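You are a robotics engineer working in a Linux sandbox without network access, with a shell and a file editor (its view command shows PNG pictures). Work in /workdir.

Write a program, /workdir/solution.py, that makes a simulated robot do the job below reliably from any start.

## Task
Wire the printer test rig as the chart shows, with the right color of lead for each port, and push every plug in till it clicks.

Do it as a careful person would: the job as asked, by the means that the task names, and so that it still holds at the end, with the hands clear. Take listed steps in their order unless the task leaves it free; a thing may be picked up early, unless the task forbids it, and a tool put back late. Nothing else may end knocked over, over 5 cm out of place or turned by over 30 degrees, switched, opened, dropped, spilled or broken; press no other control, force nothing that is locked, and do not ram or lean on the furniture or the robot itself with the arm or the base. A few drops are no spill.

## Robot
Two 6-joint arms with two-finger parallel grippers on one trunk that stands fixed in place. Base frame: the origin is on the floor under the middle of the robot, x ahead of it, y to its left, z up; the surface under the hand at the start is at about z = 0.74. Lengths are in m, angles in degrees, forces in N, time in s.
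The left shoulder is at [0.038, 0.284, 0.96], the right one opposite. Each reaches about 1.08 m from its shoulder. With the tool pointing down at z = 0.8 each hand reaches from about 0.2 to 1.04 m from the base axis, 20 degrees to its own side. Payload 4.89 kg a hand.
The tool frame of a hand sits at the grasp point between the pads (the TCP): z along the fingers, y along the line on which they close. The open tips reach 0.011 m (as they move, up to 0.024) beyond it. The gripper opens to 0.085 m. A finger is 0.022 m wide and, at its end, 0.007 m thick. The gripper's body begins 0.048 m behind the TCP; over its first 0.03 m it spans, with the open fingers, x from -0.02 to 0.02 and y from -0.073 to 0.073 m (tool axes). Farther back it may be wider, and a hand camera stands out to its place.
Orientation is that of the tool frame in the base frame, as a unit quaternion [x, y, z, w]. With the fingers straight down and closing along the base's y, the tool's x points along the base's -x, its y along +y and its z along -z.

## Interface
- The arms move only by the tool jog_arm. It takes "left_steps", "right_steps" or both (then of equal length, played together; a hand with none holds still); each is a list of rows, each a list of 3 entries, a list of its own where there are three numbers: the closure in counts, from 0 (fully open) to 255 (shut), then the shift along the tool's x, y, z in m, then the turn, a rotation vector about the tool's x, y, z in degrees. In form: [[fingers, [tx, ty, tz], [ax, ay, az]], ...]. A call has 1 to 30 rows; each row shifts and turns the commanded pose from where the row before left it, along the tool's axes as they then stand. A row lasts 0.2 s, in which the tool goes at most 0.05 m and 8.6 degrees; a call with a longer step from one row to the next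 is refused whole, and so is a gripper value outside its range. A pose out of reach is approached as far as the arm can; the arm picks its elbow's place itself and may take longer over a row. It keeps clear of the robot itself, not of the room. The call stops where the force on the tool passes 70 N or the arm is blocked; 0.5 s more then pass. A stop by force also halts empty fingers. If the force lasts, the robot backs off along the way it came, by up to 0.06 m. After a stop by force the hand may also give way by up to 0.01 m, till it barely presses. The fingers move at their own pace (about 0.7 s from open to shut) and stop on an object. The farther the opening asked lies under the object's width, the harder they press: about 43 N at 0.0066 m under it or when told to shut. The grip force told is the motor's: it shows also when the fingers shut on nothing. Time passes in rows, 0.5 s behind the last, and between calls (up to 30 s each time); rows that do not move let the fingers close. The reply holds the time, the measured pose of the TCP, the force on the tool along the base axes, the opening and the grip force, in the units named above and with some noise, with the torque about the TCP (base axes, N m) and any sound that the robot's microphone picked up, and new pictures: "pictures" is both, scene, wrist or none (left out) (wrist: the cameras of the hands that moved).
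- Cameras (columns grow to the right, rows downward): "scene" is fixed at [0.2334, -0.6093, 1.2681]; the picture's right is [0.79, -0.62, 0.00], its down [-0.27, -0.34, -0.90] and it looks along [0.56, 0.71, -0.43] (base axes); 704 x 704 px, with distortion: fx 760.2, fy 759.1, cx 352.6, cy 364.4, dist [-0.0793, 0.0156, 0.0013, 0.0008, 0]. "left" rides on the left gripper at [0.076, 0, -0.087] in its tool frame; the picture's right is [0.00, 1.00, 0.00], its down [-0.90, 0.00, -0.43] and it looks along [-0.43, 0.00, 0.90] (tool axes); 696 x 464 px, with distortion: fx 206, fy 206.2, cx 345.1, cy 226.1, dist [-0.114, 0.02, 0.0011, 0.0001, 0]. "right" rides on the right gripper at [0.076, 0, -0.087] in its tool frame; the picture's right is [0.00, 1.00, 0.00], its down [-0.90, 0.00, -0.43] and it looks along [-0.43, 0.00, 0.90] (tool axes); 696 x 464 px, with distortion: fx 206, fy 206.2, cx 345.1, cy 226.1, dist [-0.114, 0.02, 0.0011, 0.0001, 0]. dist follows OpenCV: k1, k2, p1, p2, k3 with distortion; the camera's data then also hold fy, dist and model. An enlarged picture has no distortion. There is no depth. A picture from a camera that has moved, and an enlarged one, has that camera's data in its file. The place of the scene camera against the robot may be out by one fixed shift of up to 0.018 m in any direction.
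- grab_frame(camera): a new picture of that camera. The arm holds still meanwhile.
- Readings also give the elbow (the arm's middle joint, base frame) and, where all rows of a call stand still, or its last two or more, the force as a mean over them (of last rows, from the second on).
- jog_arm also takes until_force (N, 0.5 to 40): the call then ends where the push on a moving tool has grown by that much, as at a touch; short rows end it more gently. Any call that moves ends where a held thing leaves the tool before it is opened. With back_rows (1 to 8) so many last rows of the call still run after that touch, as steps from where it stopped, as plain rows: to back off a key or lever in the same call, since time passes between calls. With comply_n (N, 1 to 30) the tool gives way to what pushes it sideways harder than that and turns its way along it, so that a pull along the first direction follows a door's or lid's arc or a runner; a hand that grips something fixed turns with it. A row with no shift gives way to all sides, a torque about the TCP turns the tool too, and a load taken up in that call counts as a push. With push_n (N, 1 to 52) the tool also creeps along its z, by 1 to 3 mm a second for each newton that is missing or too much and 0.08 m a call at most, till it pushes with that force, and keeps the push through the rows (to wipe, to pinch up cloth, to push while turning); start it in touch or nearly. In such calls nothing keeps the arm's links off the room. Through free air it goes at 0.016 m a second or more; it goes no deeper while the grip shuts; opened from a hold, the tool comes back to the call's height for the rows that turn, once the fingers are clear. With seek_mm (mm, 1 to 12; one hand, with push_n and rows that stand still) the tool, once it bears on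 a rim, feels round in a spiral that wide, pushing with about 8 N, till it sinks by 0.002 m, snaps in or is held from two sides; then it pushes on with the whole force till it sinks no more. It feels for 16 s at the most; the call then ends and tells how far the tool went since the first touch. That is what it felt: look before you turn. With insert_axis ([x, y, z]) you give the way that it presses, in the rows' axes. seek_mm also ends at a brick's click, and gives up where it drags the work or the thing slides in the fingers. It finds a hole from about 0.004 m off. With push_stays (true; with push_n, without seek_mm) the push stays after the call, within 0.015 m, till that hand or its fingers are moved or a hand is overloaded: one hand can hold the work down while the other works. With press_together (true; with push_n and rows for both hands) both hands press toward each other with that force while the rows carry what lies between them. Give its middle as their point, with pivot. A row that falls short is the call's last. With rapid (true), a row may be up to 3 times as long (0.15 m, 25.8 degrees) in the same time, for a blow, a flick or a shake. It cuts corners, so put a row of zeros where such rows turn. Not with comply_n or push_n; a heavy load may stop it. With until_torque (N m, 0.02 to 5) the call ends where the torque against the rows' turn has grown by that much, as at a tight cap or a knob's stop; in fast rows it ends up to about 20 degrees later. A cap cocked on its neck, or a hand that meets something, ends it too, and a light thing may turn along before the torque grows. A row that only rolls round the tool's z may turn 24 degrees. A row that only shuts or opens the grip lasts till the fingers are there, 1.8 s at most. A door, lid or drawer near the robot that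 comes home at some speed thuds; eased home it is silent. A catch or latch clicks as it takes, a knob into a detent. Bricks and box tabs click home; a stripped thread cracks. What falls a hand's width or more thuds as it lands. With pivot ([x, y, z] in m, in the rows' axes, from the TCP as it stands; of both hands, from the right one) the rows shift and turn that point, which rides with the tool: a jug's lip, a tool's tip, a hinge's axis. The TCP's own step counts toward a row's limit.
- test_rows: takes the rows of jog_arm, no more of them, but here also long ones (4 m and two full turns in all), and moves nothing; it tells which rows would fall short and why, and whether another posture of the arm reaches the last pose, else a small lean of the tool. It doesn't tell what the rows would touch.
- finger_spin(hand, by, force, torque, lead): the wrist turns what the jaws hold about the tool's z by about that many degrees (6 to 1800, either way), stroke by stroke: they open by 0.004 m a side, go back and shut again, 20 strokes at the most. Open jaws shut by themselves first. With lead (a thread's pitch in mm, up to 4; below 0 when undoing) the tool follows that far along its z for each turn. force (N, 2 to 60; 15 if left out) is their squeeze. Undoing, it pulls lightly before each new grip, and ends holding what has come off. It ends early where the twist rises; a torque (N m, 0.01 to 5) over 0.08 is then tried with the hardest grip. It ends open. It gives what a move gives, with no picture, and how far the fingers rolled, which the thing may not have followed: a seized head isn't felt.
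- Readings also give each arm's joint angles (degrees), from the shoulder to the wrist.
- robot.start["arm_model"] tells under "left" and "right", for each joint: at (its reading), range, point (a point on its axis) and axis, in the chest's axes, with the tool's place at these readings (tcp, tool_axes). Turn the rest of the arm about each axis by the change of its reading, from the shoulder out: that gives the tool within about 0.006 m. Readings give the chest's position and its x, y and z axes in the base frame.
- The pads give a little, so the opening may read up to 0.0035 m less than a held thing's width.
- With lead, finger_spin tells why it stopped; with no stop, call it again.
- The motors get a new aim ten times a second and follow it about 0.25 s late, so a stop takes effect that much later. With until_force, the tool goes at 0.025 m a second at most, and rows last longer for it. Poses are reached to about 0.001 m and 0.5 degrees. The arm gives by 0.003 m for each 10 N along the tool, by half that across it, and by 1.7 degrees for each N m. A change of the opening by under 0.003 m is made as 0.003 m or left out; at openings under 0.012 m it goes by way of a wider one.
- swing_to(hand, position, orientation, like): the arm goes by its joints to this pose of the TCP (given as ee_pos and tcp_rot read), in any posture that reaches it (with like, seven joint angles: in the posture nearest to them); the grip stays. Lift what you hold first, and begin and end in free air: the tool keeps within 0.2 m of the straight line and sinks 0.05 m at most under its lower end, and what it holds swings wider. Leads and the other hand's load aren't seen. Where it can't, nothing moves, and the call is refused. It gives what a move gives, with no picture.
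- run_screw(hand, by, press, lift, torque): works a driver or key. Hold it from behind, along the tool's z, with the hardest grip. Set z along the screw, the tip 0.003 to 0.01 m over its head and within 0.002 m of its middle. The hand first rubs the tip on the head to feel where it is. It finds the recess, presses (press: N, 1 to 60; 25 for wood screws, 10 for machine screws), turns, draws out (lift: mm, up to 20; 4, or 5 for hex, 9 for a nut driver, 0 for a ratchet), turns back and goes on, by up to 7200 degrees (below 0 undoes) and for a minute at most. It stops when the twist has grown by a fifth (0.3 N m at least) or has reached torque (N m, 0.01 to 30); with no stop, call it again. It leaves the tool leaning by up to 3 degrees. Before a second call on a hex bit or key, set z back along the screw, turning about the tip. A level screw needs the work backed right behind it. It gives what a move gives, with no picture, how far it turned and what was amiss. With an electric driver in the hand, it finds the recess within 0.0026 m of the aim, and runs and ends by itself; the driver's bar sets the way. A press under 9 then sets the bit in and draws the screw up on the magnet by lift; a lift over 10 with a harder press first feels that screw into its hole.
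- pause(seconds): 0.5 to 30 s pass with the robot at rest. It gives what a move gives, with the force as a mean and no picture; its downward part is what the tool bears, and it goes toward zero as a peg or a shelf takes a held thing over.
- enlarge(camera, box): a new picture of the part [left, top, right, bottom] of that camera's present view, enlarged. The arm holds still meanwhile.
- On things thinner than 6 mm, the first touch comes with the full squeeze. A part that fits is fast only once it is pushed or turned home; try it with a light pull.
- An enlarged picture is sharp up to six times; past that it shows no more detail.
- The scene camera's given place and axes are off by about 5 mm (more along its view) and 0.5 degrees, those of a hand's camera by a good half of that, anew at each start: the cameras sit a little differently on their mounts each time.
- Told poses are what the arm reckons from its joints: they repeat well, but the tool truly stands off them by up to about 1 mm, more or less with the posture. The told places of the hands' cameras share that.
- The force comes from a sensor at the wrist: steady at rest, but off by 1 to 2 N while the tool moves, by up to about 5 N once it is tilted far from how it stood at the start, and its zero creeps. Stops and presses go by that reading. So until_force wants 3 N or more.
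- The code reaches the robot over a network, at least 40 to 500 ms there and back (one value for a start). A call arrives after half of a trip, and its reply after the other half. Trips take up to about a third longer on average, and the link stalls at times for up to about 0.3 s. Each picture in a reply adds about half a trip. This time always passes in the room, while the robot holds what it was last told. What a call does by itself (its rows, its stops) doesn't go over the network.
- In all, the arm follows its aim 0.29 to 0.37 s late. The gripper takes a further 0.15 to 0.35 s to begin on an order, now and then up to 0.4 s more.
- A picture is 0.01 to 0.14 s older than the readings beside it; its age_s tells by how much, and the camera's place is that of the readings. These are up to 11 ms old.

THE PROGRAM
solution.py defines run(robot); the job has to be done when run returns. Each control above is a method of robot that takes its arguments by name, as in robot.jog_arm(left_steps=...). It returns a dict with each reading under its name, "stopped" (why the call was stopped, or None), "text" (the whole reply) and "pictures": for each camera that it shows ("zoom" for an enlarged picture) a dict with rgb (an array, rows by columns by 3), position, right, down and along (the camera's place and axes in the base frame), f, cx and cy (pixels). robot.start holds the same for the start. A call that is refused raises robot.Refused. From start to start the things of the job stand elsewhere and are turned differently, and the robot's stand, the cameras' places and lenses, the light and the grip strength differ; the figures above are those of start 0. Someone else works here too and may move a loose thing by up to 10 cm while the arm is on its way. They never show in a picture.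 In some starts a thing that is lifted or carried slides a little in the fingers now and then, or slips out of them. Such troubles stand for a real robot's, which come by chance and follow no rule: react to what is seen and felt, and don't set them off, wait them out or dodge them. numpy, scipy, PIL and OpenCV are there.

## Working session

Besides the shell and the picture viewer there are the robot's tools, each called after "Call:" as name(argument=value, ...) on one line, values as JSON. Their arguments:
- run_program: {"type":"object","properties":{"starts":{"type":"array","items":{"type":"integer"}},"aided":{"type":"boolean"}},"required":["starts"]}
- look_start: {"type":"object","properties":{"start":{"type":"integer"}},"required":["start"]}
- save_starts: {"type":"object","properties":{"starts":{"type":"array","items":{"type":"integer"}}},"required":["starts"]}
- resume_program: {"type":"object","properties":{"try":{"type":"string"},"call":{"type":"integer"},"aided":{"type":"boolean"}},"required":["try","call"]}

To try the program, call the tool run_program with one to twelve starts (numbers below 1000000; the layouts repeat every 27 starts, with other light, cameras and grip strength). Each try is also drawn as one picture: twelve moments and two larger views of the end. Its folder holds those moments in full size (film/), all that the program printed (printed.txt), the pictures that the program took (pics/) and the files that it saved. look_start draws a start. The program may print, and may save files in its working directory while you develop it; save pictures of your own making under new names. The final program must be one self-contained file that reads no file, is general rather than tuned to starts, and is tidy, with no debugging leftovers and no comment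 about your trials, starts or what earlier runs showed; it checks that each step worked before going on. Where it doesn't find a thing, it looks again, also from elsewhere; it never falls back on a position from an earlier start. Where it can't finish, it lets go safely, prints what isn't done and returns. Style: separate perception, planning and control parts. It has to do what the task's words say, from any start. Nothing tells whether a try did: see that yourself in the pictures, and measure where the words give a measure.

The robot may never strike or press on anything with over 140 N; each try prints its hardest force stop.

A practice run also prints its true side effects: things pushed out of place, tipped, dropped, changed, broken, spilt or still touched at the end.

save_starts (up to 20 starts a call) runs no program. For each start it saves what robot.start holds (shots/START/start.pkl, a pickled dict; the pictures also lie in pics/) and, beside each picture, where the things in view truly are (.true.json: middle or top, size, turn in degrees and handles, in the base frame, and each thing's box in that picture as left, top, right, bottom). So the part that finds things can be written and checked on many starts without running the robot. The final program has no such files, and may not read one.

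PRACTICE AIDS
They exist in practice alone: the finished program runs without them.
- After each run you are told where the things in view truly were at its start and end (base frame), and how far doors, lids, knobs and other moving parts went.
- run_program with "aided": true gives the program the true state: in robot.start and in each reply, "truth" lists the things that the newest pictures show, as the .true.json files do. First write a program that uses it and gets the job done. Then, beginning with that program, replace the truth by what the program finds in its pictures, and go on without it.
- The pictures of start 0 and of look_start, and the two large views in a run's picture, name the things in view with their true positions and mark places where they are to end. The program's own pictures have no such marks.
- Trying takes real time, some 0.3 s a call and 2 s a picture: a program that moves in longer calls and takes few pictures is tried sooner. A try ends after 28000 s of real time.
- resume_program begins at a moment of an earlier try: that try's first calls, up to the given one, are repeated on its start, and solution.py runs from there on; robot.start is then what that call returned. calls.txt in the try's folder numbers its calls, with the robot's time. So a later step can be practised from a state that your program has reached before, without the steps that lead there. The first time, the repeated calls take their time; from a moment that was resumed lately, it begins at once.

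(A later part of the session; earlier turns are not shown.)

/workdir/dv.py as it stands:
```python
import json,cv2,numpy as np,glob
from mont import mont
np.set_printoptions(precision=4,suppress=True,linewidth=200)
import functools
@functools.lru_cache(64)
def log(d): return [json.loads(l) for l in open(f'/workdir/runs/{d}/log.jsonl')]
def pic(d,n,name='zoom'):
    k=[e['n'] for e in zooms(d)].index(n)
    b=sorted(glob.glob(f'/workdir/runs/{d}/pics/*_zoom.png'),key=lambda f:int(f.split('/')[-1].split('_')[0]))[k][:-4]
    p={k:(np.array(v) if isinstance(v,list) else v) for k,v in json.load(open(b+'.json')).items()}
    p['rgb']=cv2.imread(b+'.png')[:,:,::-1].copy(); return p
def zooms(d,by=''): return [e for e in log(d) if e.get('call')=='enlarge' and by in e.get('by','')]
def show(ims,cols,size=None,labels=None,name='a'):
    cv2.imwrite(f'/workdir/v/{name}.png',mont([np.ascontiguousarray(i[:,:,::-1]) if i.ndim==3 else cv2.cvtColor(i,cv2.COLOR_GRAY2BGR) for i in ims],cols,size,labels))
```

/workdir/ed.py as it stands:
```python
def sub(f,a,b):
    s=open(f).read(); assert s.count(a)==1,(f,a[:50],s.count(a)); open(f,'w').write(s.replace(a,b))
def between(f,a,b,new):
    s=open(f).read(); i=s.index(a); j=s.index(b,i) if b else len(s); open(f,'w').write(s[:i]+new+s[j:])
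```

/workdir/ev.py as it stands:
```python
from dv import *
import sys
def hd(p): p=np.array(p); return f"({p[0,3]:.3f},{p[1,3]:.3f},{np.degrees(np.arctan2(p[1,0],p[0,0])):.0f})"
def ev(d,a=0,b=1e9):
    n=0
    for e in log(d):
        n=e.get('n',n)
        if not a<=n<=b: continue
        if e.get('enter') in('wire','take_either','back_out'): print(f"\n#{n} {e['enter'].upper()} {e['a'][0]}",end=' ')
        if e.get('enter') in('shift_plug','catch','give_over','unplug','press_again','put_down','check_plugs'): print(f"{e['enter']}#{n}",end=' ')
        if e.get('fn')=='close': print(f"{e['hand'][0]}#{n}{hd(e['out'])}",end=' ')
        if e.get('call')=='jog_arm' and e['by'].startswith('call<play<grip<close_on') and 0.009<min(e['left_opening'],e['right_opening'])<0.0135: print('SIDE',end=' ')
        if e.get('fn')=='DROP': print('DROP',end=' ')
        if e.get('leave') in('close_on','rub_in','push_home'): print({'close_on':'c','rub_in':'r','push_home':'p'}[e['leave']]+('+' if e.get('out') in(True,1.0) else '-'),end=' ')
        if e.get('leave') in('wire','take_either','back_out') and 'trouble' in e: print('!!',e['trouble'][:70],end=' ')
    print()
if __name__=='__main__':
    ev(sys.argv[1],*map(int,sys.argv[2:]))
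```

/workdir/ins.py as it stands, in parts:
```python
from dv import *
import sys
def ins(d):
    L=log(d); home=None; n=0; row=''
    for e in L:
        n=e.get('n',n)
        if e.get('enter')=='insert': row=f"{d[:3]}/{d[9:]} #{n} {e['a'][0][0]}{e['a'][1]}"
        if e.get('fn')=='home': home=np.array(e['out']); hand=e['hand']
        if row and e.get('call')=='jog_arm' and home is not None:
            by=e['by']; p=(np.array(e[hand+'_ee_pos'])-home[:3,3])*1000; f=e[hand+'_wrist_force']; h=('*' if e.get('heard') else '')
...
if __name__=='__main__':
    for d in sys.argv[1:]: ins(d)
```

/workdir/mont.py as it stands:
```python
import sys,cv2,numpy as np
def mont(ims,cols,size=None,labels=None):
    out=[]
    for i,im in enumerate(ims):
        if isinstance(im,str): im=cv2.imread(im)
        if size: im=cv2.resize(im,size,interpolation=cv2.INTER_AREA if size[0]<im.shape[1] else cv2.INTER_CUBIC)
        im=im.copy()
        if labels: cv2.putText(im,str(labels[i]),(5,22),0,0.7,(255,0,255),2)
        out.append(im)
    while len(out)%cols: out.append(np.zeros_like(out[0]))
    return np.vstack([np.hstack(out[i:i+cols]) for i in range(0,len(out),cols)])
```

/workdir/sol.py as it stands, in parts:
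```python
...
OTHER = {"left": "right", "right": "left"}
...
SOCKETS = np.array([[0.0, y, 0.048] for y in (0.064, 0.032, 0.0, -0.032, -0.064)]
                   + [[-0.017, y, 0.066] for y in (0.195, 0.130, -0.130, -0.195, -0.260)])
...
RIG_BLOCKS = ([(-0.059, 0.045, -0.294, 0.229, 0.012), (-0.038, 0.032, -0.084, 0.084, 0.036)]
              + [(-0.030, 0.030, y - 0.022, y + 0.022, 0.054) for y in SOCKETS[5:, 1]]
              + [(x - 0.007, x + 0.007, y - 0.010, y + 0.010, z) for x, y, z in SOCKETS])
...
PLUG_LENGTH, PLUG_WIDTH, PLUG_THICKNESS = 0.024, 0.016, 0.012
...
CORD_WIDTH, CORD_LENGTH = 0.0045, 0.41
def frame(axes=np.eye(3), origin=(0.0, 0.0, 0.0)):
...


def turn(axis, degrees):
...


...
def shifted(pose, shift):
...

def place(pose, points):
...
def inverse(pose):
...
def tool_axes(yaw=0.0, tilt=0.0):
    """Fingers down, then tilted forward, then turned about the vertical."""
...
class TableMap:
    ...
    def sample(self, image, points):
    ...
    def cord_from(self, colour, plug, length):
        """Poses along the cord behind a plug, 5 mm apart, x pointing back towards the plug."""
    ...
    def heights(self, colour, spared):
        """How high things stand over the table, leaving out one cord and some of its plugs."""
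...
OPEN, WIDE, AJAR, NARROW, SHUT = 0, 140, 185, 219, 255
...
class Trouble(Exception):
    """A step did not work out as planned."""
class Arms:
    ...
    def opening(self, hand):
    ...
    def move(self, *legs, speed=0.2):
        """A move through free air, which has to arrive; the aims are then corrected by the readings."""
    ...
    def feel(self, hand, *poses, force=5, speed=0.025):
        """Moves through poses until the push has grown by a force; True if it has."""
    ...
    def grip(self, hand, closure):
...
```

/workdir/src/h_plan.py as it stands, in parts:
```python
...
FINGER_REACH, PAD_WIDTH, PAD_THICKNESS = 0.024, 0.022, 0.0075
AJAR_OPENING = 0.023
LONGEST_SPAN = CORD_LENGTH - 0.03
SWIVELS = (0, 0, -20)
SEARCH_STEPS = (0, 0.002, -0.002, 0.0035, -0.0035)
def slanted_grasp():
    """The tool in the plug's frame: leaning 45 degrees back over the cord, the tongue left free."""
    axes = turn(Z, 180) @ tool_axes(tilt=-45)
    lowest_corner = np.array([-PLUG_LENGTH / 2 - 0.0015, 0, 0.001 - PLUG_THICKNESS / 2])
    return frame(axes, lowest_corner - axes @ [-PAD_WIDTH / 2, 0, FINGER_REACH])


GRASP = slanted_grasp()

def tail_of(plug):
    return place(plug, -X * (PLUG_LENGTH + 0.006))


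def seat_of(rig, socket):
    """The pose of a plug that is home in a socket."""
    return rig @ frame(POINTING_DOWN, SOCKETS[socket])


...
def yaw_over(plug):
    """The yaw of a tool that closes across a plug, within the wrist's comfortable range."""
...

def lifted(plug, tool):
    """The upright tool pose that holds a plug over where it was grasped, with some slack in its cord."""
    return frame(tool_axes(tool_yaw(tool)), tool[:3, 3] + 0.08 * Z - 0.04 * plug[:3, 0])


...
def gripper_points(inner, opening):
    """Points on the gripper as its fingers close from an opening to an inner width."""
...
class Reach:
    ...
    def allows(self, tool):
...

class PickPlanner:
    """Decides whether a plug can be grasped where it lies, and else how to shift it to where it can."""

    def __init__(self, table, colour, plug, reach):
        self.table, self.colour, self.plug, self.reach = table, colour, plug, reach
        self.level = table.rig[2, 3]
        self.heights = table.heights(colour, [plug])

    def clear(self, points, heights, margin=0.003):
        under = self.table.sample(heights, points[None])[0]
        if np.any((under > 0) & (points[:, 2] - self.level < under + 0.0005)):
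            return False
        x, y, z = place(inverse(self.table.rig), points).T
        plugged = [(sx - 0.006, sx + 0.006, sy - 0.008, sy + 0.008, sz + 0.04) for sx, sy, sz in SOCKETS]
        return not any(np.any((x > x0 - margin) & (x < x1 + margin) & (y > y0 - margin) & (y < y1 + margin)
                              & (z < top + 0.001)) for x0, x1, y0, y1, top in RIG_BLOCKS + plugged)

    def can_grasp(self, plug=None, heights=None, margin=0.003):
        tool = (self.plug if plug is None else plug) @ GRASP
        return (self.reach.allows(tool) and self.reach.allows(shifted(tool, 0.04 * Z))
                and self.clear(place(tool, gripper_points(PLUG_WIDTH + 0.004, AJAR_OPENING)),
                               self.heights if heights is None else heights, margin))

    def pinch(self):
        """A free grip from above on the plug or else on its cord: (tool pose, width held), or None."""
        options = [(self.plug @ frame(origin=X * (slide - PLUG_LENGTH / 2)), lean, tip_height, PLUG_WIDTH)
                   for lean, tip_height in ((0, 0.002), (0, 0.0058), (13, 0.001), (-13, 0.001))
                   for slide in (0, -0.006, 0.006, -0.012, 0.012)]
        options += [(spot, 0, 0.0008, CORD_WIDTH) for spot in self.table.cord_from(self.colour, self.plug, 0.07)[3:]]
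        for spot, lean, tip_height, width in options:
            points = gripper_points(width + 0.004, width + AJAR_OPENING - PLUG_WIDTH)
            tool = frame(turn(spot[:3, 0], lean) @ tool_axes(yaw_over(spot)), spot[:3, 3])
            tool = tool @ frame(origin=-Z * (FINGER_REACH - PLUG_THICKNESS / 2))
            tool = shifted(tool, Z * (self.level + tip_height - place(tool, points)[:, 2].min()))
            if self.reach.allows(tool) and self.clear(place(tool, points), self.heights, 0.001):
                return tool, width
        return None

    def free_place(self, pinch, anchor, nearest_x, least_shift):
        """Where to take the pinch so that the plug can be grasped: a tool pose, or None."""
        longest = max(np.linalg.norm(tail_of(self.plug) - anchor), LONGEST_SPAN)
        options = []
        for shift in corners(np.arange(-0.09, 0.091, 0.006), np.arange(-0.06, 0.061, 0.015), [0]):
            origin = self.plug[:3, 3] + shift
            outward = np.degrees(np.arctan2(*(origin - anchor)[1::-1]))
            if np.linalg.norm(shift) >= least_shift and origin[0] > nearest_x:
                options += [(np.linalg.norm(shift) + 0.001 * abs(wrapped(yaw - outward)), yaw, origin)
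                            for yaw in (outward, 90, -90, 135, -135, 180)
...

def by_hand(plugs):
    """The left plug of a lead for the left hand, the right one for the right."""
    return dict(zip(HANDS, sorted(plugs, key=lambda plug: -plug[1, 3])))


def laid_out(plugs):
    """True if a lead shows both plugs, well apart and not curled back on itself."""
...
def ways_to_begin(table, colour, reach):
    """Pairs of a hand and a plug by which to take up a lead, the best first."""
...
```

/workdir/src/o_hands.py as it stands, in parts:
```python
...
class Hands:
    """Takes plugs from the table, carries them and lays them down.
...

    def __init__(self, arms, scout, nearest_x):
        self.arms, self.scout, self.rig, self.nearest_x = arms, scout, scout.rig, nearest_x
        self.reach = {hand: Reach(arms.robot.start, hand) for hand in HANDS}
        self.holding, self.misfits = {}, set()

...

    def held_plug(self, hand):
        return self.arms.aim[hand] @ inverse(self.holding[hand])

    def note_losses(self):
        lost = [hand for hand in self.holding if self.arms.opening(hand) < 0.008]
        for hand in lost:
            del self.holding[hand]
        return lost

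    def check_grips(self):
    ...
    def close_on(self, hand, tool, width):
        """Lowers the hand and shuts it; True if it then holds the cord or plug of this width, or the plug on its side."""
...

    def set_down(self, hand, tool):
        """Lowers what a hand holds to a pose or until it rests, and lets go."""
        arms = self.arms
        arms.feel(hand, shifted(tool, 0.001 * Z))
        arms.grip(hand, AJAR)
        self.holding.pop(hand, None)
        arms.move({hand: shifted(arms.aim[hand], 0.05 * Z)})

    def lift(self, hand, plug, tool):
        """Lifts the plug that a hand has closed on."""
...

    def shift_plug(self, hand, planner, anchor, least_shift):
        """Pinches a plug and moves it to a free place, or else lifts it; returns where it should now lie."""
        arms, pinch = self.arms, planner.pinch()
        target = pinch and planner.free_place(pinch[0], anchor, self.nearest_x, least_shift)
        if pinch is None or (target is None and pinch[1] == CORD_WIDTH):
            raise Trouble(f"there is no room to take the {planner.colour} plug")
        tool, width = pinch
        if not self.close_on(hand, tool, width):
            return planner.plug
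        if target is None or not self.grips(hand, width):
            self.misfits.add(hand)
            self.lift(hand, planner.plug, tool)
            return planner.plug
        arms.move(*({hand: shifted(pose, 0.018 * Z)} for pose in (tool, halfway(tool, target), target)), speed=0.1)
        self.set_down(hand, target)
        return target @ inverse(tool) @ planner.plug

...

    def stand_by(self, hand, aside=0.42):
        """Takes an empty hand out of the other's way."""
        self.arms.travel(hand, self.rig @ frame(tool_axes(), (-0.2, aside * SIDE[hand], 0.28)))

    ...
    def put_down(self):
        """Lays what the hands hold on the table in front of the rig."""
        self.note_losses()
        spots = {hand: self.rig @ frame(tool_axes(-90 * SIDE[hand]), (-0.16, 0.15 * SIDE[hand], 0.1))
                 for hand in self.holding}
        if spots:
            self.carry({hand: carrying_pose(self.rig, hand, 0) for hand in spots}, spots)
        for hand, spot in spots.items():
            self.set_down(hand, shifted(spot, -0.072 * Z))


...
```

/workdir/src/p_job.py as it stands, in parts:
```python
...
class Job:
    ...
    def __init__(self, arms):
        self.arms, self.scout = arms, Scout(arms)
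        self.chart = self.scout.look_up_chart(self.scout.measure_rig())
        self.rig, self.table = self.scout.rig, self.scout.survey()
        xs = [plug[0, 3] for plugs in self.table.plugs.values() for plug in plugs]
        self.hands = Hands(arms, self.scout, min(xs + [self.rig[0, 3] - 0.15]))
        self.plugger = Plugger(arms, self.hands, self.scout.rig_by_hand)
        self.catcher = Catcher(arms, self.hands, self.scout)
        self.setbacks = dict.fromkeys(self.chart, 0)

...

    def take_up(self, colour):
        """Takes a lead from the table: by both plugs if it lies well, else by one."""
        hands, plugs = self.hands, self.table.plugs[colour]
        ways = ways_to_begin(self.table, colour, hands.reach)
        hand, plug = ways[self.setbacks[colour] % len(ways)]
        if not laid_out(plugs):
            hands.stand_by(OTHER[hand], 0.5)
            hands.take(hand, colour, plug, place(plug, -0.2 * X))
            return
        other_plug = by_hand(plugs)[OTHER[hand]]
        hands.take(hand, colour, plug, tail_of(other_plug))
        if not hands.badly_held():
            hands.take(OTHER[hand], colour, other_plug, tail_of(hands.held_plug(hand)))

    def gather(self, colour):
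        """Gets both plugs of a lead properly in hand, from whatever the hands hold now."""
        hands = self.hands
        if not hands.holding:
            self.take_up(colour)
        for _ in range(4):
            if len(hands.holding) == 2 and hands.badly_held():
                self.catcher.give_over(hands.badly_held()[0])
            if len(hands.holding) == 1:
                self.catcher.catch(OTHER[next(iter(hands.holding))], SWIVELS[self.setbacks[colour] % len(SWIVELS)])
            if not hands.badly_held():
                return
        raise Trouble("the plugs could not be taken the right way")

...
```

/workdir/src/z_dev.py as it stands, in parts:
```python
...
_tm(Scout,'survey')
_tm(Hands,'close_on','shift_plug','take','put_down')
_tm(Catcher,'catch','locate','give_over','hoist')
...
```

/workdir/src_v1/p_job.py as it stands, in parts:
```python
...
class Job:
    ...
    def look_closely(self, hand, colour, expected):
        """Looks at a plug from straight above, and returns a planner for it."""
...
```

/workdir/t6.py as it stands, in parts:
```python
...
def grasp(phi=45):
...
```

```bash
cd /workdir && for s in 1 3 5 6; do echo "== $s"; python ev.py 020_start$s; done; python ins.py 020_start1 020_start3 020_start5 020_start6 | cut -c1-220
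```

```text
== 1

#30 WIRE white l#33(0.680,0.394,90) c+ r#40(0.689,-0.093,-90) c+ DROP !! a plug slipped from the right hand 
#47 BACK_OUT white 
#48 WIRE white catch#48 r+ p+ r+ p+ 
#109 WIRE blue l#112(0.672,0.256,88) c+ r#119(0.638,-0.229,-101) c+ DROP !! a plug slipped from the left hand 
#127 BACK_OUT blue 
#128 WIRE blue catch#128 r+ p+ r+ p+ 
#189 WIRE yellow l#192(0.616,0.372,93) c+ r#199(0.640,-0.114,-90) c+ r+ p+ DROP !! a plug slipped from the right hand 
#217 BACK_OUT yellow unplug#221 unplug#227 
#234 WIRE yellow catch#234 r+ p+ r+ p+ 
#296 WIRE red l#299(0.723,0.240,88) c+ r#306(0.714,-0.247,-93) c+ !! forced misfit 
#310 BACK_OUT red 
#310 WIRE red give_over#310 catch#314 r+ p+ r+ p+ 
== 3

#30 WIRE red l#33(0.792,0.163,84) c+ r#40(0.765,-0.323,-95) c+ DROP !! a plug slipped from the right hand 
#47 BACK_OUT red 
#48 WIRE red catch#48 r+ p+ r+ p+ 
#108 WIRE white l#111(0.784,0.272,78) c+ r#118(0.753,-0.200,-96) shift_plug#118 c+ r#128(0.769,-0.204,-78) shift_plug#128 c+ r#138(0.762,-0.201,-79) c+ DROP !! a plug slipped from the left hand 
#146 BACK_OUT white 
#147 WIRE white catch#147 r+ p+ r+ p+ 
#208 WIRE yellow l#211(0.694,0.227,90) c+ r#218(0.753,-0.237,-68) c+ r+ p+ DROP !! a plug slipped from the right hand 
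#236 BACK_OUT yellow unplug#240 unplug#246 
#253 WIRE yellow catch#253 r+ p+ r+ p+ 
#315 WIRE blue l#318(0.708,0.150,88) c+ r#325(0.694,-0.338,-93) c+ !! forced misfit 
#329 BACK_OUT blue 
#329 WIRE blue give_over#329 catch#333 r+ p+ r+ p+ 
== 5

#30 WIRE yellow l#33(0.657,0.299,88) c+ r#40(0.645,-0.188,-93) shift_plug#40 c+ r#50(0.654,-0.180,-88) shift_plug#50 c+ r#60(0.662,-0.172,-73) shift_plug#60 c+ r#70(0.659,-0.177,-73) shift_plug#70 c+ r#80(0.654,-0.180,-78) shift_plug#80 c+ r#90(0.661,-0.175,-70) shift_plug#90 c+ !! the yellow plug could not be grasped 
#97 BACK_OUT yellow 
#99 WIRE yellow catch#99 r+ p+ r+ p+ 
#159 WIRE white l#162(0.716,0.278,84) c+ r#169(0.673,-0.204,-98) c+ DROP !! a plug slipped from the left hand 
#177 BACK_OUT white 
#178 WIRE white catch#178 r+ p+ r+ p+ 
#239 WIRE blue l#242(0.669,0.127,87) c+ r#249(0.755,-0.346,-82) c+ !! a move was cut short (stopped in row 9 (right hand): the held thing le 
#253 BACK_OUT blue 
#254 WIRE blue catch#254 r+ p- unplug#298 !! a plug did not click into its socket 
#299 BACK_OUT blue 
#300 WIRE blue give_over#300 catch#304 r+ p+ DROP !! a plug slipped from the right hand 
#349 BACK_OUT blue unplug#353 unplug#359 
#366 WIRE blue catch#366 r+ p+ r+ p+ 
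#428 WIRE red l#431(0.730,0.157,87) c+ r#438(0.699,-0.329,-93) c+ !! forced misfit 
#442 BACK_OUT red 
#442 WIRE red give_over#442 !! a move was cut short (stopped in row 8 (left hand): the held thing lef 
#443 BACK_OUT red 
#444 WIRE red catch#444 r+ p+ r+ p+ 
== 6

#30 WIRE yellow l#33(0.615,0.305,93) c+ r#40(0.642,-0.181,-88) c+ DROP !! a plug slipped from the right hand 
#47 BACK_OUT yellow 
#48 WIRE yellow catch#48 r+ p+ r+ p+ 
#108 WIRE red l#111(0.720,0.238,95) c+ !! a move was cut short (stopped in row 5 (left hand): the held thing lef 
#115 BACK_OUT red 
#124 WIRE blue l#127(0.679,0.219,90) shift_plug#127 c+ l#137(0.661,0.204,93) c+ r#144(0.693,-0.282,-92) c+ r+ p+ DROP !! a plug slipped from the right hand 
#162 BACK_OUT blue unplug#166 unplug#172 
#179 WIRE blue catch#179 r+ p+ r+ p+ 
#240 WIRE white l#243(0.686,0.369,92) c+ r#250(0.705,-0.117,-90) c+ !! forced misfit 
#254 BACK_OUT white 
#254 WIRE white give_over#254 !! a plug slipped from the left hand 
#256 BACK_OUT white 
#257 WIRE white catch#257 r+ p+ r- r- r+ p+ 
#317 WIRE red r#320(0.732,-0.234,-90) c+ l#327(0.724,0.253,92) shift_plug#327 c+ l#337(0.711,0.248,95) c+ r+ p+ r+ p+ 
020/1 #85 l4 T7.7 R(-0.3,-0.1,4.1;10) P(-0.4,-0.2,-0.5;14)* P(-0.1,-0.2,-0.2;-1) 
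020/1 #94 r7 T8.0 R(0.3,-0.2,4.4;16) P(0.2,-0.1,0.5;19)* P(0.5,-0.1,0.8;3) 
020/1 #165 l6 T7.1 R(0.0,-0.0,3.9;11) P(0.1,-0.0,-0.2;14)* P(0.5,0.1,0.1;-0) 
020/1 #174 r0 T6.6 R(0.3,-0.1,3.8;15) P(0.5,-0.3,-0.8;18)* P(0.7,-0.4,-0.5;4) 
020/1 #204 l2 T8.2 R(0.2,0.2,4.5;11) P(0.1,0.3,0.0;14)* P(0.5,0.4,0.4;-1) 
020/1 #213 r9 a plug slipped from the right hand
020/1 #272 l2 T10.8 R(-0.6,0.0,6.5;8) P(-0.7,0.0,1.4;14)* P(-0.3,0.0,1.8;-1) 
020/1 #281 r9 T6.8 R(0.0,0.2,3.5;16) P(-0.1,-0.2,-0.6;19)* P(0.2,-0.2,-0.3;4) 
020/1 #346 l5 T9.8 R(-0.5,-0.2,5.6;8) P(-0.8,-0.3,0.7;15)* P(-0.4,-0.2,1.1;-1) 
020/1 #355 r1 T7.9 R(-0.1,0.1,5.0;15) P(0.0,0.1,0.2;19)* P(0.5,0.1,0.5;4) 
020/3 #84 l5 T6.6 R(0.4,-0.1,3.0;13) P(0.2,-0.0,-1.3;17)* P(0.6,0.1,-1.0;2) 
020/3 #93 r1 T8.9 R(0.1,0.5,5.3;8) P(-0.2,0.9,0.2;12)* P(0.2,0.8,0.6;-2) 
020/3 #184 l4 T8.6 R(-0.8,-0.1,4.7;10) P(-0.7,-0.3,-0.4;13)* P(-0.3,-0.3,0.0;-0) 
020/3 #193 r7 T8.5 R(0.2,-0.0,4.9;10) P(0.4,0.6,0.5;14)* P(0.8,0.6,0.9;0) 
020/3 #223 l2 T7.2 R(0.4,-0.3,4.2;12) P(0.2,-0.2,-0.6;17)* P(0.6,-0.2,-0.4;2) 
020/3 #232 r9 a plug slipped from the right hand
020/3 #291 l2 T9.2 R(0.3,0.0,6.1;12) P(-0.1,0.1,1.3;17)* P(0.2,0.1,1.6;1) 
020/3 #300 r9 T10.3 R(-1.3,0.4,5.3;10) P(-1.5,0.5,0.6;13)* P(-1.2,0.5,1.0;0) 
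020/3 #365 l6 T6.4 R(0.0,-0.1,3.4;13) P(-0.2,-0.2,-0.9;16)* P(0.1,-0.1,-0.5;3) 
020/3 #374 r0 T7.6 R(0.9,0.1,3.4;8) P(0.8,-0.3,0.5;-2) P(0.4,-0.3,0.1;24) P(-0.0,-0.1,-0.1;33) P(0.8,-0.3,0.0;-2)* 
020/5 #135 l2 T8.0 R(-0.5,-1.0,4.0;12) P(-0.6,-0.8,-0.5;0)* P(-0.6,-0.8,-0.5;-0) 
020/5 #144 r9 T9.1 R(0.4,-0.1,4.4;15) P(0.6,-0.0,-0.0;18)* P(1.0,-0.0,0.3;4) 
020/5 #215 l4 T7.6 R(1.0,-0.2,3.7;13) P(0.9,-0.6,0.3;17)* P(1.2,-0.6,0.5;3) 
020/5 #224 r7 T7.9 R(0.5,-0.1,4.3;16) P(0.3,-0.2,-0.1;20)* P(0.6,-0.1,0.2;4) 
020/5 #290 l6 T7.1 R(0.4,-0.5,3.1;13) P(0.2,-0.1,0.7;20) P(-0.1,-0.1,0.1;30) P(-0.3,0.1,-1.0;36) P(0.4,-0.1,-0.6;2) a plug did not click into its socket
020/5 #336 l6 T9.3 R(-0.9,-0.1,5.5;13) P(-0.7,0.2,0.6;16)* P(-0.3,0.2,0.9;2) 
020/5 #345 r0 a plug slipped from the right hand
020/5 #404 l6 T10.6 R(-0.2,-0.3,6.3;12) P(-0.3,-0.3,1.4;17)* P(0.1,-0.3,1.8;4) 
020/5 #413 r0 T8.3 R(0.0,-0.7,4.9;15) P(0.3,-0.4,0.2;19)* P(0.7,-0.4,0.6;5) 
020/5 #481 l5 T8.9 R(-0.6,-0.1,4.7;14) P(-0.4,-0.2,-0.1;15)* P(0.0,-0.2,0.2;2) 
020/5 #490 r1 T6.6 R(-0.4,0.3,3.7;17) P(-0.7,0.1,-1.0;19)* P(-0.3,0.1,-0.6;5) 
020/6 #84 l2 T7.0 R(-0.7,-0.4,3.3;15) P(-0.5,-0.7,-1.0;18)* P(-0.1,-0.7,-0.6;4) 
020/6 #93 r9 T7.7 R(-0.8,0.3,4.1;11) P(-0.7,0.3,-0.4;15)* P(-0.4,0.3,-0.1;-1) 
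020/6 #149 l6 T7.6 R(-0.3,-0.2,3.8;14) P(-0.2,-0.2,-0.9;17)* P(0.2,-0.2,-0.5;2) 
020/6 #158 r0 a plug slipped from the right hand
020/6 #217 l6 T7.9 R(0.5,-0.1,1.3;8)* P(0.7,-0.1,1.5;2) 
020/6 #225 r0 T10.3 R(0.6,0.4,6.1;8) P(0.1,0.5,1.4;14)* P(0.5,0.5,1.8;-1) 
020/6 #289 l4 T7.6 R(0.2,-0.3,4.4;13) P(-0.0,-0.4,-0.3;18)* P(0.4,-0.4,-0.0;2) 
020/6 #298 r7 T8.7 R(-0.4,0.3,8.0;15) R(1.7,-0.4,8.2;16) R(-3.0,0.1,4.5;10) P(-2.9,0.3,-1.8;11)* P(-2.6,0.1,-1.5;-1) 
020/6 #342 l5 T8.1 R(0.1,0.3,4.7;15) P(-0.1,0.2,0.3;18)* P(0.3,0.3,0.7;3) 
020/6 #351 r1 T6.7 R(-0.5,0.5,4.5;10) P(-0.2,0.3,-0.3;14)* P(0.3,0.3,0.1;-3) 
```

```bash
cd /workdir && cat > ca.py <<'E'
from dv import *
from sol import *
import sys
def ca(d):
    L=log(d); n=0; tr=None
    for e in L:
        n=e.get('n',n)
        if e.get('truth'): tr=e['truth']
        if e.get('stopped') and not any(k in e['by'] for k in ('feel<find_hole','feel<close_on','feel<set_down')): print('   STOP',n,e['by'][:70],'|',e['stopped'][:110])
        if e.get('leave')=='locate':
            if 'trouble' in e: print(d,n,e['trouble']); continue
            p=np.array(e['out']); c=place(p,[-0.0109,0,0])
            ps=[t for t in tr or [] if t['name']=='motor plug']
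            s=f"{d} #{n} {np.round(c,3)} tilt {np.degrees(np.arccos(-p[2,0])):.0f} yaw {np.degrees(np.arctan2(p[1,1],p[0,1]))%180:.0f}"
            if ps:
                t=min(ps,key=lambda t:np.linalg.norm(np.array(t['centre'])-c))
                s+=f" | err {np.round((c-t['centre'])*1000,1)} truth tilt {t['tilt']} yaw {t['yaw']%180:.0f}"
            print(s)
if __name__=='__main__':
    for d in sys.argv[1:]: ca(d)
E
python ca.py 020_start1 020_start3 020_start5 020_start6
```

```text
020_start1 #81 [0.668 0.039 0.882] tilt 8 yaw 120 | err [-0.7  0.3  0.1] truth tilt 7 yaw 122
020_start1 #161 [ 0.667 -0.041  0.881] tilt 4 yaw 64 | err [ 0.4 -0.3  0.5] truth tilt 3 yaw 64
020_start1 #268 [0.685 0.056 0.879] tilt 5 yaw 108 | err [-0.4  0.8 -0.3] truth tilt 4 yaw 107
020_start1 #342 [ 0.667 -0.037  0.885] tilt 5 yaw 61 | err [0.6 0.5 1. ] truth tilt 6 yaw 61
020_start3 #80 [0.717 0.038 0.882] tilt 6 yaw 122 | err [-1.5  0.2 -1.3] truth tilt 5 yaw 123
020_start3 #180 [ 0.718 -0.045  0.882] tilt 2 yaw 71 | err [-1.3  0.4 -0.1] truth tilt 3 yaw 68
020_start3 #287 [0.733 0.057 0.878] tilt 2 yaw 104 | err [-0.9  0.  -1.2] truth tilt 2 yaw 103
020_start3 #361 [ 0.713 -0.036  0.884] tilt 4 yaw 61 | err [-0.6  0.1  0.2] truth tilt 5 yaw 60
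   STOP 379 call<play<press<push_home<g<insert<g<wire<g<attempt<work | stopped in row 5 (right hand): the force on the tool passed its limit at 70 N (the readings are from after the
020_start5 #131 [0.666 0.037 0.882] tilt 2 yaw 122 | err [-1.   0.7  1.2] truth tilt 2 yaw 122
   STOP 140 call<play<press<push_home<g<insert<g<wire<g<attempt<work | stopped in row 5 (left hand): the force on the tool passed its limit at 70 N (the readings are from after the 
020_start5 #211 [ 0.672 -0.042  0.882] tilt 7 yaw 64 | err [ 0.  -0.4 -0.7] truth tilt 6 yaw 59
   STOP 253 call<play<move<carry<lift<take<g<take_up<gather<wire<g<attempt<work | stopped in row 9 (right hand): the held thing left the tool; the commanded pose is now the measured one
020_start5 #286 [0.671 0.038 0.878] tilt 2 yaw 122 | err [-1.2  0.9  0.6] truth tilt 2 yaw 126
020_start5 #332 [ 0.66  -0.052  0.886] tilt 12 yaw 80 | err [0.3 0.4 0.6] truth tilt 12 yaw 83
020_start5 #400 [0.686 0.048 0.88 ] tilt 9 yaw 129 | err [-1.   0.7  1.2] truth tilt 9 yaw 129
   STOP 443 call<play<move<carry<give_over<g<gather<wire<g<attempt<work | stopped in row 8 (left hand): the held thing left the tool; the commanded pose is now the measured one
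020_start5 #477 [ 0.664 -0.052  0.882] tilt 7 yaw 79 | err [-0.  -0.3 -0.3] truth tilt 7 yaw 81
020_start6 #80 [0.668 0.038 0.883] tilt 6 yaw 123 | err [0.5 0.1 0.2] truth tilt 6 yaw 123
   STOP 115 call<play<move<carry<lift<take<g<take_up<gather<wire<g<attempt<work | stopped in row 5 (left hand): the held thing left the tool; the commanded pose is now the measured one
020_start6 #213 [0.686 0.057 0.883] tilt 11 yaw 115 | err [ 0.8 -0.1  0.7] truth tilt 11 yaw 118
020_start6 #285 [ 0.68  -0.053  0.881] tilt 9 yaw 79 | err [ 0.4 -0.2  0.7] truth tilt 9 yaw 78
```

```bash
cd /workdir && python - <<'E'
from dv import *
for d,ns in (('020_start3',range(376,384)),('020_start5',range(137,143)),('020_start5',range(292,300))):
    print(d)
    for e in log(d):
        if e.get('n') in ns and e.get('call')=='jog_arm':
            h=[k[:-6] for k in e['args'] if k.endswith('steps')][0]
            print(e['n'],e['time'],e['by'][10:40],e['args'],e[h+'_ee_pos'],e[h+'_wrist_force'],e[h+'_moment'],e[h+'_opening'],e.get('heard'),e['stopped'])
ims=[];lab=[]
for d,n in (('020_start3',377),('020_start3',368),('020_start5',138),('020_start5',147),('020_start5',293),('020_start5',339),('020_start6',301),('020_start6',292)):
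    z=min(zooms(d),key=lambda e:abs(e['n']-n)); ims.append(pic(d,z['n'])['rgb']); lab.append(f"{d[4:]} {z['n']}")
show(ims,4,(480,320),lab)
E
```

```text
020_start3
376 699.3 feel<find_hole<insert<g<wire<g {'right_steps': 8, 'until_force': 4} [0.8742, 0.0539, 0.8173] [0.7, -0.7, -2.6] [0.16, -0.57, 0.14] 0.0158 None stopped in row 8 (right hand): the force on the tool changed by as much as was asked; the commanded pose now lies on the row's line, as far along as the tool got
378 704.2 press<rub_in<g<find_hole<inser {'right_steps': 21} [0.8742, 0.0543, 0.8131] [4.0, -0.6, 8.3] [0.13, -0.75, 0.13] 0.0158 None None
379 705.6 press<push_home<g<insert<g<wir {'right_steps': 6} [0.8741, 0.0539, 0.8102] [-1.9, -1.1, -1.9] [0.11, -0.44, 0.16] 0.0158 None stopped in row 5 (right hand): the force on the tool passed its limit at 70 N (the readings are from after the stop); the commanded pose is now the measured one
380 708.7 press<push_home<g<insert<g<wir {'right_steps': 12} [0.8737, 0.0539, 0.8098] [-7.4, -6.4, 23.9] [-0.02, -0.61, 0.12] 0.0158 None None
381 710.3 press<push_home<g<insert<g<wir {'right_steps': 5} [0.8733, 0.0541, 0.8096] [-8.3, -7.8, 33.4] [-0.03, -0.71, 0.08] 0.0158 None None
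382 711.8 press<push_home<g<insert<g<wir {'right_steps': 4} [0.8741, 0.0539, 0.8097] [-1.8, -0.9, -2.1] [0.17, -0.59, 0.01] 0.0158 snap None
383 713.0 grip<release<insert<g<wire<g<a {'right_steps': 1} [0.8739, 0.0543, 0.8097] [-2.2, 0.2, -3.3] [0.18, -0.52, 0.21] 0.0227 None None
020_start5
137 224.1 feel<find_hole<insert<g<wire<g {'left_steps': 7, 'until_force': 4} [0.8238, -0.0091, 0.8187] [1.0, -0.6, 0.4] [0.04, 0.09, 0.05] 0.016 None stopped in row 7 (left hand): the force on the tool changed by as much as was asked; the commanded pose now lies on the row's line, as far along as the tool got
139 229.4 press<rub_in<g<find_hole<inser {'left_steps': 22} [0.8233, -0.0108, 0.8147] [-2.7, 1.5, 12.1] [0.07, -0.01, 0.1] 0.016 None None
140 231.0 press<push_home<g<insert<g<wir {'left_steps': 6} [0.8232, -0.0106, 0.8102] [1.3, 0.3, 0.3] [0.01, 0.05, 0.06] 0.016 snap stopped in row 5 (left hand): the force on the tool passed its limit at 70 N (the readings are from after the stop); the commanded pose is now the measured one
141 232.1 press<push_home<g<insert<g<wir {'left_steps': 2} [0.8232, -0.0106, 0.8102] [1.6, 0.1, -0.4] [-0.02, 0.04, 0.04] 0.016 None None
142 233.4 grip<release<insert<g<wire<g<a {'left_steps': 1} [0.8232, -0.0106, 0.8102] [1.2, -0.4, -0.5] [0.01, 0.03, 0.04] 0.0242 None None
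020_start5
292 549.4 feel<find_hole<insert<g<wire<g {'left_steps': 7, 'until_force': 4} [0.8085, 0.1196, 0.8358] [2.9, -0.9, 0.4] [0.07, 0.07, 0.09] 0.016 None stopped in row 7 (left hand): the force on the tool changed by as much as was asked; the commanded pose now lies on the row's line, as far along as the tool got
294 554.7 press<rub_in<g<find_hole<inser {'left_steps': 22} [0.8081, 0.1192, 0.8318] [4.8, 1.1, 13.3] [0.04, -0.25, 0.04] 0.016 None None
295 556.6 press<push_home<g<insert<g<wir {'left_steps': 6} [0.8079, 0.1196, 0.8294] [1.3, 1.3, 20.4] [0.16, -0.22, 0.0] 0.016 None None
296 558.5 press<push_home<g<insert<g<wir {'left_steps': 6} [0.8076, 0.1196, 0.8288] [0.5, 2.0, 30.4] [0.13, -0.39, 0.06] 0.016 None None
297 560.0 press<push_home<g<insert<g<wir {'left_steps': 4} [0.8074, 0.1198, 0.8277] [0.4, 1.6, 36.2] [0.15, -0.32, 0.08] 0.0164 None None
298 561.5 press<push_home<g<insert<g<wir {'left_steps': 4} [0.8081, 0.1196, 0.8281] [7.1, 0.1, 2.4] [-0.14, -0.08, 0.0] 0.0164 None None
299 564.0 move<carry<unplug<g<insert<g<w {'left_steps': 8} [0.8065, 0.1199, 0.8619] [1.1, -0.1, -0.6] [0.01, 0.04, 0.02] 0.016 None None
```

View /workdir/v/a.png

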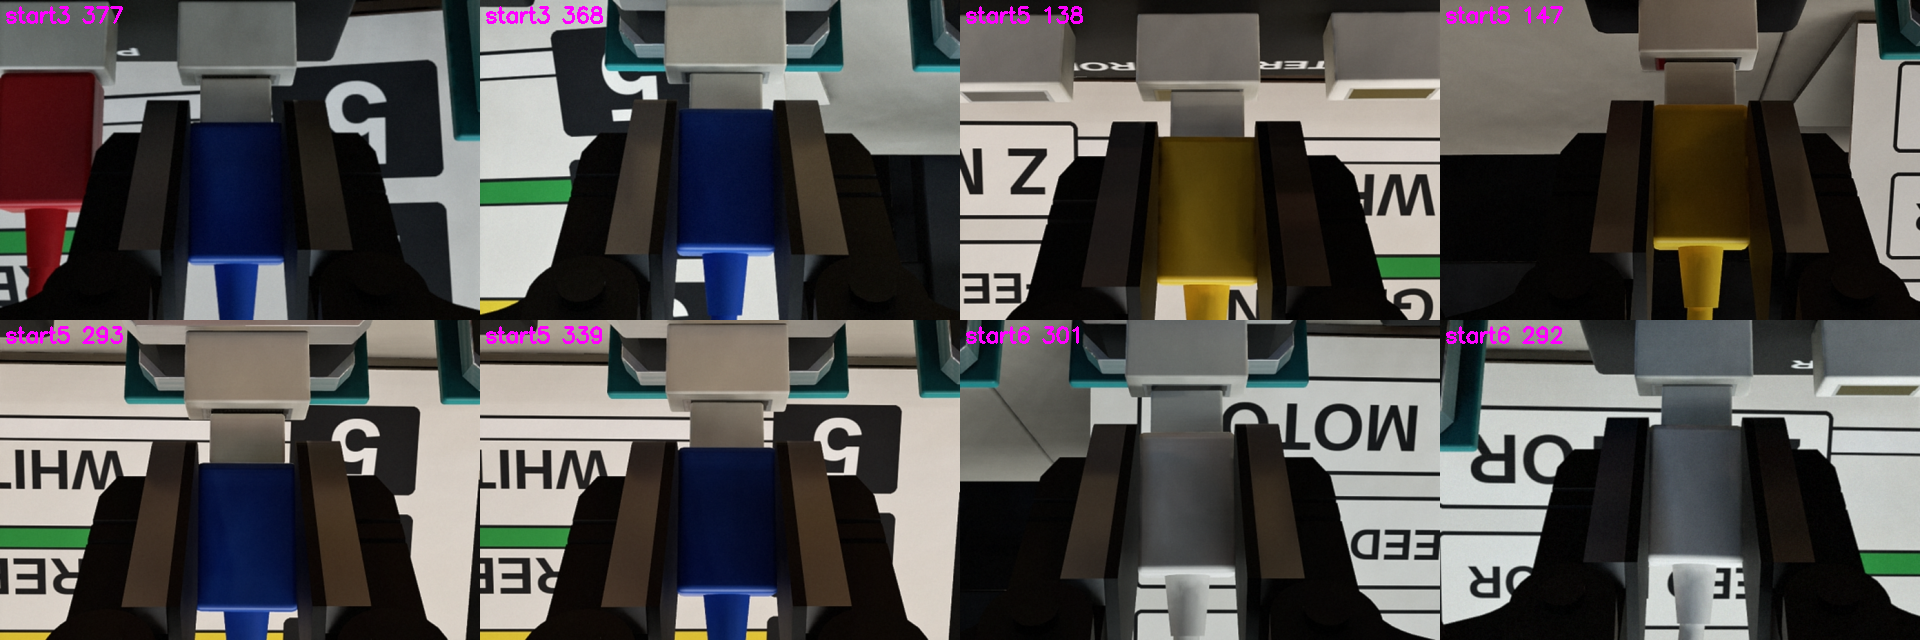

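```bash
cd /workdir && cat rb.py; python - <<'E'
from dv import *
ims=[];lab=[]
for d,ns in (('020_start5',(40,50,60,70,80,90)),('020_start3',(118,128,138))):
  for n in ns:
    z=min(zooms(d),key=lambda e:abs(e['n']-n)); ims.append(pic(d,z['n'])['rgb']); lab.append(f"{d[4:]} {z['n']}")
show(ims,3,(560,370),lab)
E
```

```text
from dv import *
import pickle,importlib,sol
from sol import *
from t5 import paint
def state(d):
    c=[e['out'] for e in log(d) if e.get('fn')=='calibrate'][-2:]
    mount={h:np.array(x[0]) for h,x in zip(HANDS,c)}; rigs={h:np.array(x[1]) for h,x in zip(HANDS,c)}
    rig=frame(rigs['left'][:3,:3],(rigs['left'][:3,3]+rigs['right'][:3,3])/2)
    k=int(d.split('start')[1])
    st=pickle.load(open(f'/workdir/shots/{k if k<29 else k%27}/start.pkl','rb'))
    return mount,rig,{h:Reach(st,h) for h in HANDS}
def close(d,n):
    mount,rig,reach=state(d); e=[e for e in zooms(d) if e['n']==n][0]; h=e['args']['camera']
    r=[x for x in log(d) if x.get('n')==n-1 and 'time' in x][0]
    yaw=tool_yaw(frame(Rotation.from_quat(r[h+'_tcp_rot']).as_matrix()))
    p=pic(d,n); v=View(p,mount[h]); cam=np.array([*p['position'][:2],rig[2,3]+0.228])
    grid=Grid(frame(turn(Z,yaw),cam-0.22*Z),(-0.1,0.11),(-0.13,0.13),0.0006)
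    return TableMap([v],grid,rig),v,reach[h]
```

View /workdir/v/a.png

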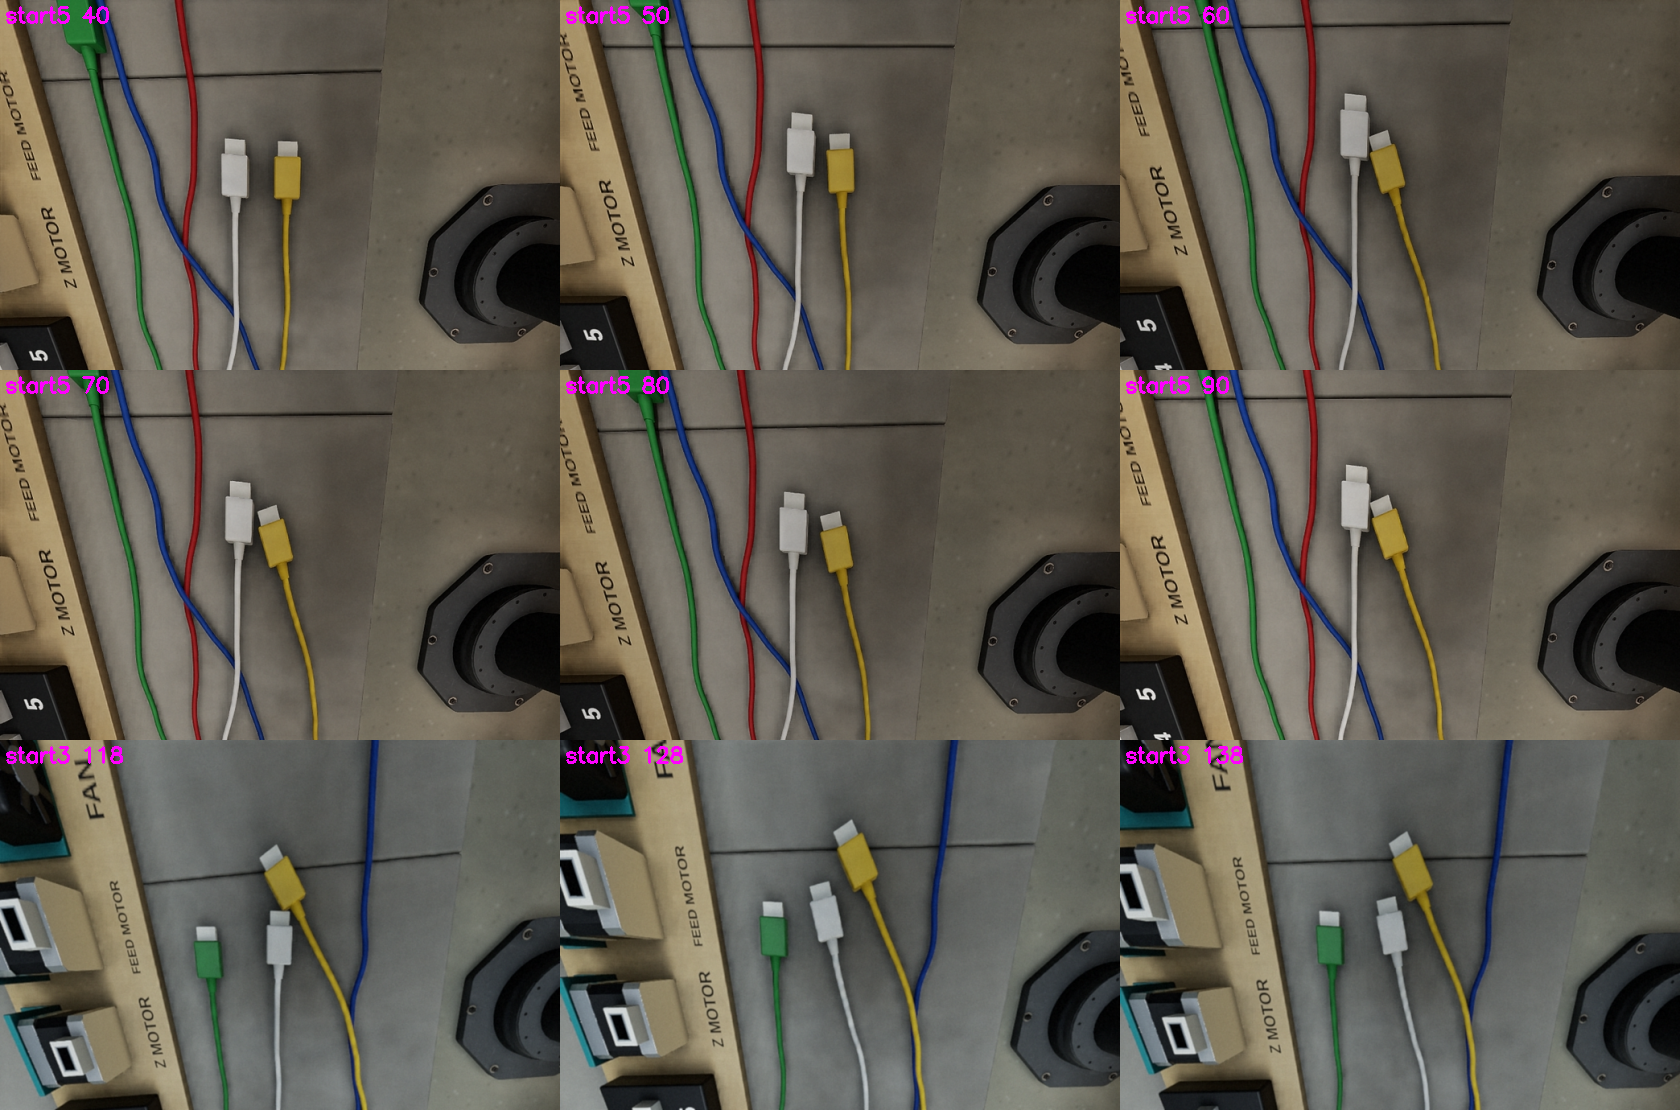

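```bash
cd /workdir && python - <<'E'
from ed import *
f='/workdir/src/h_plan.py'
sub(f,'LONGEST_SPAN = CORD_LENGTH - 0.03\n','')
sub(f,'-PLUG_LENGTH / 2 - 0.0015, 0,','-PLUG_LENGTH / 2 - 0.0035, 0,')
between(f,'def tail_of','def seat_of','')
between(f,'class PickPlanner','def by_hand','''class PickPlanner:
    """Decides whether there is room to grasp a plug where it lies, or at least to pinch it."""

    def __init__(self, table, colour, plug, reach):
        self.table, self.colour, self.plug, self.reach = table, colour, plug, reach
        self.level = table.rig[2, 3]
        self.heights = table.heights(colour, [plug])

    def clear(self, points, margin):
        """True if none of these points meets a thing on the table or comes within a margin of the rig."""
        under = self.table.sample(self.heights, points[None])[0]
        if np.any((under > 0) & (points[:, 2] - self.level < under + 0.0005)):
            return False
        x, y, z = place(inverse(self.table.rig), points).T
        plugged = [(sx - 0.006, sx + 0.006, sy - 0.008, sy + 0.008, sz + 0.04) for sx, sy, sz in SOCKETS]
        return not any(np.any((x > x0 - margin) & (x < x1 + margin) & (y > y0 - margin) & (y < y1 + margin)
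                              & (z < top + 0.001)) for x0, x1, y0, y1, top in RIG_BLOCKS + plugged)

    def can_grasp(self):
        tool = self.plug @ GRASP
        return (self.reach.allows(tool) and self.reach.allows(shifted(tool, 0.04 * Z))
                and self.clear(place(tool, gripper_points(PLUG_WIDTH + 0.004, AJAR_OPENING)), 0.003))

    def pinch(self):
        """A free grip from above on the plug or else on its cord: (tool pose, width held), or None."""
        options = [(self.plug @ frame(origin=X * (slide - PLUG_LENGTH / 2)), lean, tip_height, PLUG_WIDTH)
                   for lean, tip_height in ((0, 0.002), (0, 0.0058), (13, 0.001), (-13, 0.001))
                   for slide in (0, -0.006, 0.006, -0.012, 0.012)]
        options += [(spot, 0, 0.0008, CORD_WIDTH) for spot in self.table.cord_from(self.colour, self.plug, 0.07)[3:]]
        for spot, lean, tip_height, width in options:
            points = gripper_points(width + 0.004, width + AJAR_OPENING - PLUG_WIDTH)
            tool = frame(turn(spot[:3, 0], lean) @ tool_axes(yaw_over(spot)), spot[:3, 3])
            tool = tool @ frame(origin=-Z * (FINGER_REACH - PLUG_THICKNESS / 2))
            tool = shifted(tool, Z * (self.level + tip_height - place(tool, points)[:, 2].min()))
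            if self.reach.allows(tool) and self.clear(place(tool, points), 0.001):
                return tool, width
        return None


''')
f='/workdir/src/o_hands.py'
sub(f,'''    def __init__(self, arms, scout, nearest_x):
        self.arms, self.scout, self.rig, self.nearest_x = arms, scout, scout.rig, nearest_x''','''    def __init__(self, arms, scout):
        self.arms, self.scout, self.rig = arms, scout, scout.rig''')
between(f,'    def held_plug','    def note_losses','')
between(f,'    def set_down','    def lift','')
between(f,'    def shift_plug','    def stand_by','''    def grasp(self, hand, colour, plug):
        """Takes a plug from the table as it is to go into its socket, if there is room for that."""
        for _ in range(2):
            table, plug = self.scout.look_closely(hand, colour, plug)
            self.check_grips()
            if not PickPlanner(table, colour, plug, self.reach[hand]).can_grasp():
                return
            if self.close_on(hand, plug @ GRASP, PLUG_WIDTH):
                self.misfits.discard(hand)
                self.lift(hand, plug, plug @ GRASP)
                return

    def pinch(self, hand, colour, plug):
        """Takes a lead from the table by any grip on or near a plug."""
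        for _ in range(2):
            table, plug = self.scout.look_closely(hand, colour, plug)
            pinch = PickPlanner(table, colour, plug, self.reach[hand]).pinch()
            if pinch is None:
                raise Trouble("there is no room to take a plug")
            if self.close_on(hand, *pinch):
                self.misfits.add(hand)
                self.lift(hand, plug, pinch[0])
                return
        raise Trouble("a plug could not be grasped")

''')
sub(f,'''            self.set_down(hand, shifted(spot, -0.072 * Z))
''','''            self.arms.feel(hand, shifted(spot, -0.072 * Z))
            self.arms.grip(hand, AJAR)
            del self.holding[hand]
            self.arms.move({hand: shifted(spot, 0.08 * Z)})
''')
sub(f,'lost = [hand for hand in self.holding if self.arms.opening(hand) < 0.008]',
      'lost = [hand for hand, grasp in self.holding.items()\n                if self.arms.opening(hand) < (0.008 if grasp[0, 3] > -0.035 else 0.002)]')
f='/workdir/src/p_job.py'
sub(f,'''        xs = [plug[0, 3] for plugs in self.table.plugs.values() for plug in plugs]
        self.hands = Hands(arms, self.scout, min(xs + [self.rig[0, 3] - 0.15]))''','''        self.hands = Hands(arms, self.scout)''')
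between(f,'    def take_up','    def gather','''    def take_up(self, colour):
        """Takes a lead from the table: by both plugs if it lies well, else by one, at worst in a pinch."""
        hands, ways = self.hands, ways_to_begin(self.table, colour, self.hands.reach)
        spread = laid_out(self.table.plugs[colour])
        for hand, plug in ways[:2]:
            if spread or not hands.holding:
                if not spread:
                    hands.stand_by(OTHER[hand], 0.5)
                hands.grasp(hand, colour, plug)
        if not hands.holding:
            hand, plug = ways[self.setbacks[colour] % len(ways)]
            hands.stand_by(OTHER[hand], 0.5)
            hands.pinch(hand, colour, plug)

''')
f='/workdir/src/z_dev.py'
sub(f,"'close_on','shift_plug','take','put_down'","'close_on','grasp','pinch','put_down'")
sub('/workdir/ev.py',"'shift_plug','catch'","'pinch','catch'")
E
grep -n "opening\b" runs/018_start*/log.jsonl | head -0; python - <<'E'
from dv import *
import glob,collections
c=collections.Counter()
for d in sorted(glob.glob('/workdir/runs/01[4-9]*')+glob.glob('/workdir/runs/020*')):
    try: L=log(d.split('/')[-1])
    except Exception: continue
    for e in L:
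        for h in ('left','right'):
            if h+'_opening' in e and e[h+'_opening']<0.0145: c[round(e[h+'_opening']*1000*2)/2]+=1
print(sorted(c.items()))
E
```

```text
[(0.0, 67), (2.0, 1), (2.5, 12), (3.0, 8), (5.0, 2), (11.5, 2), (12.0, 898), (12.5, 1)]
```

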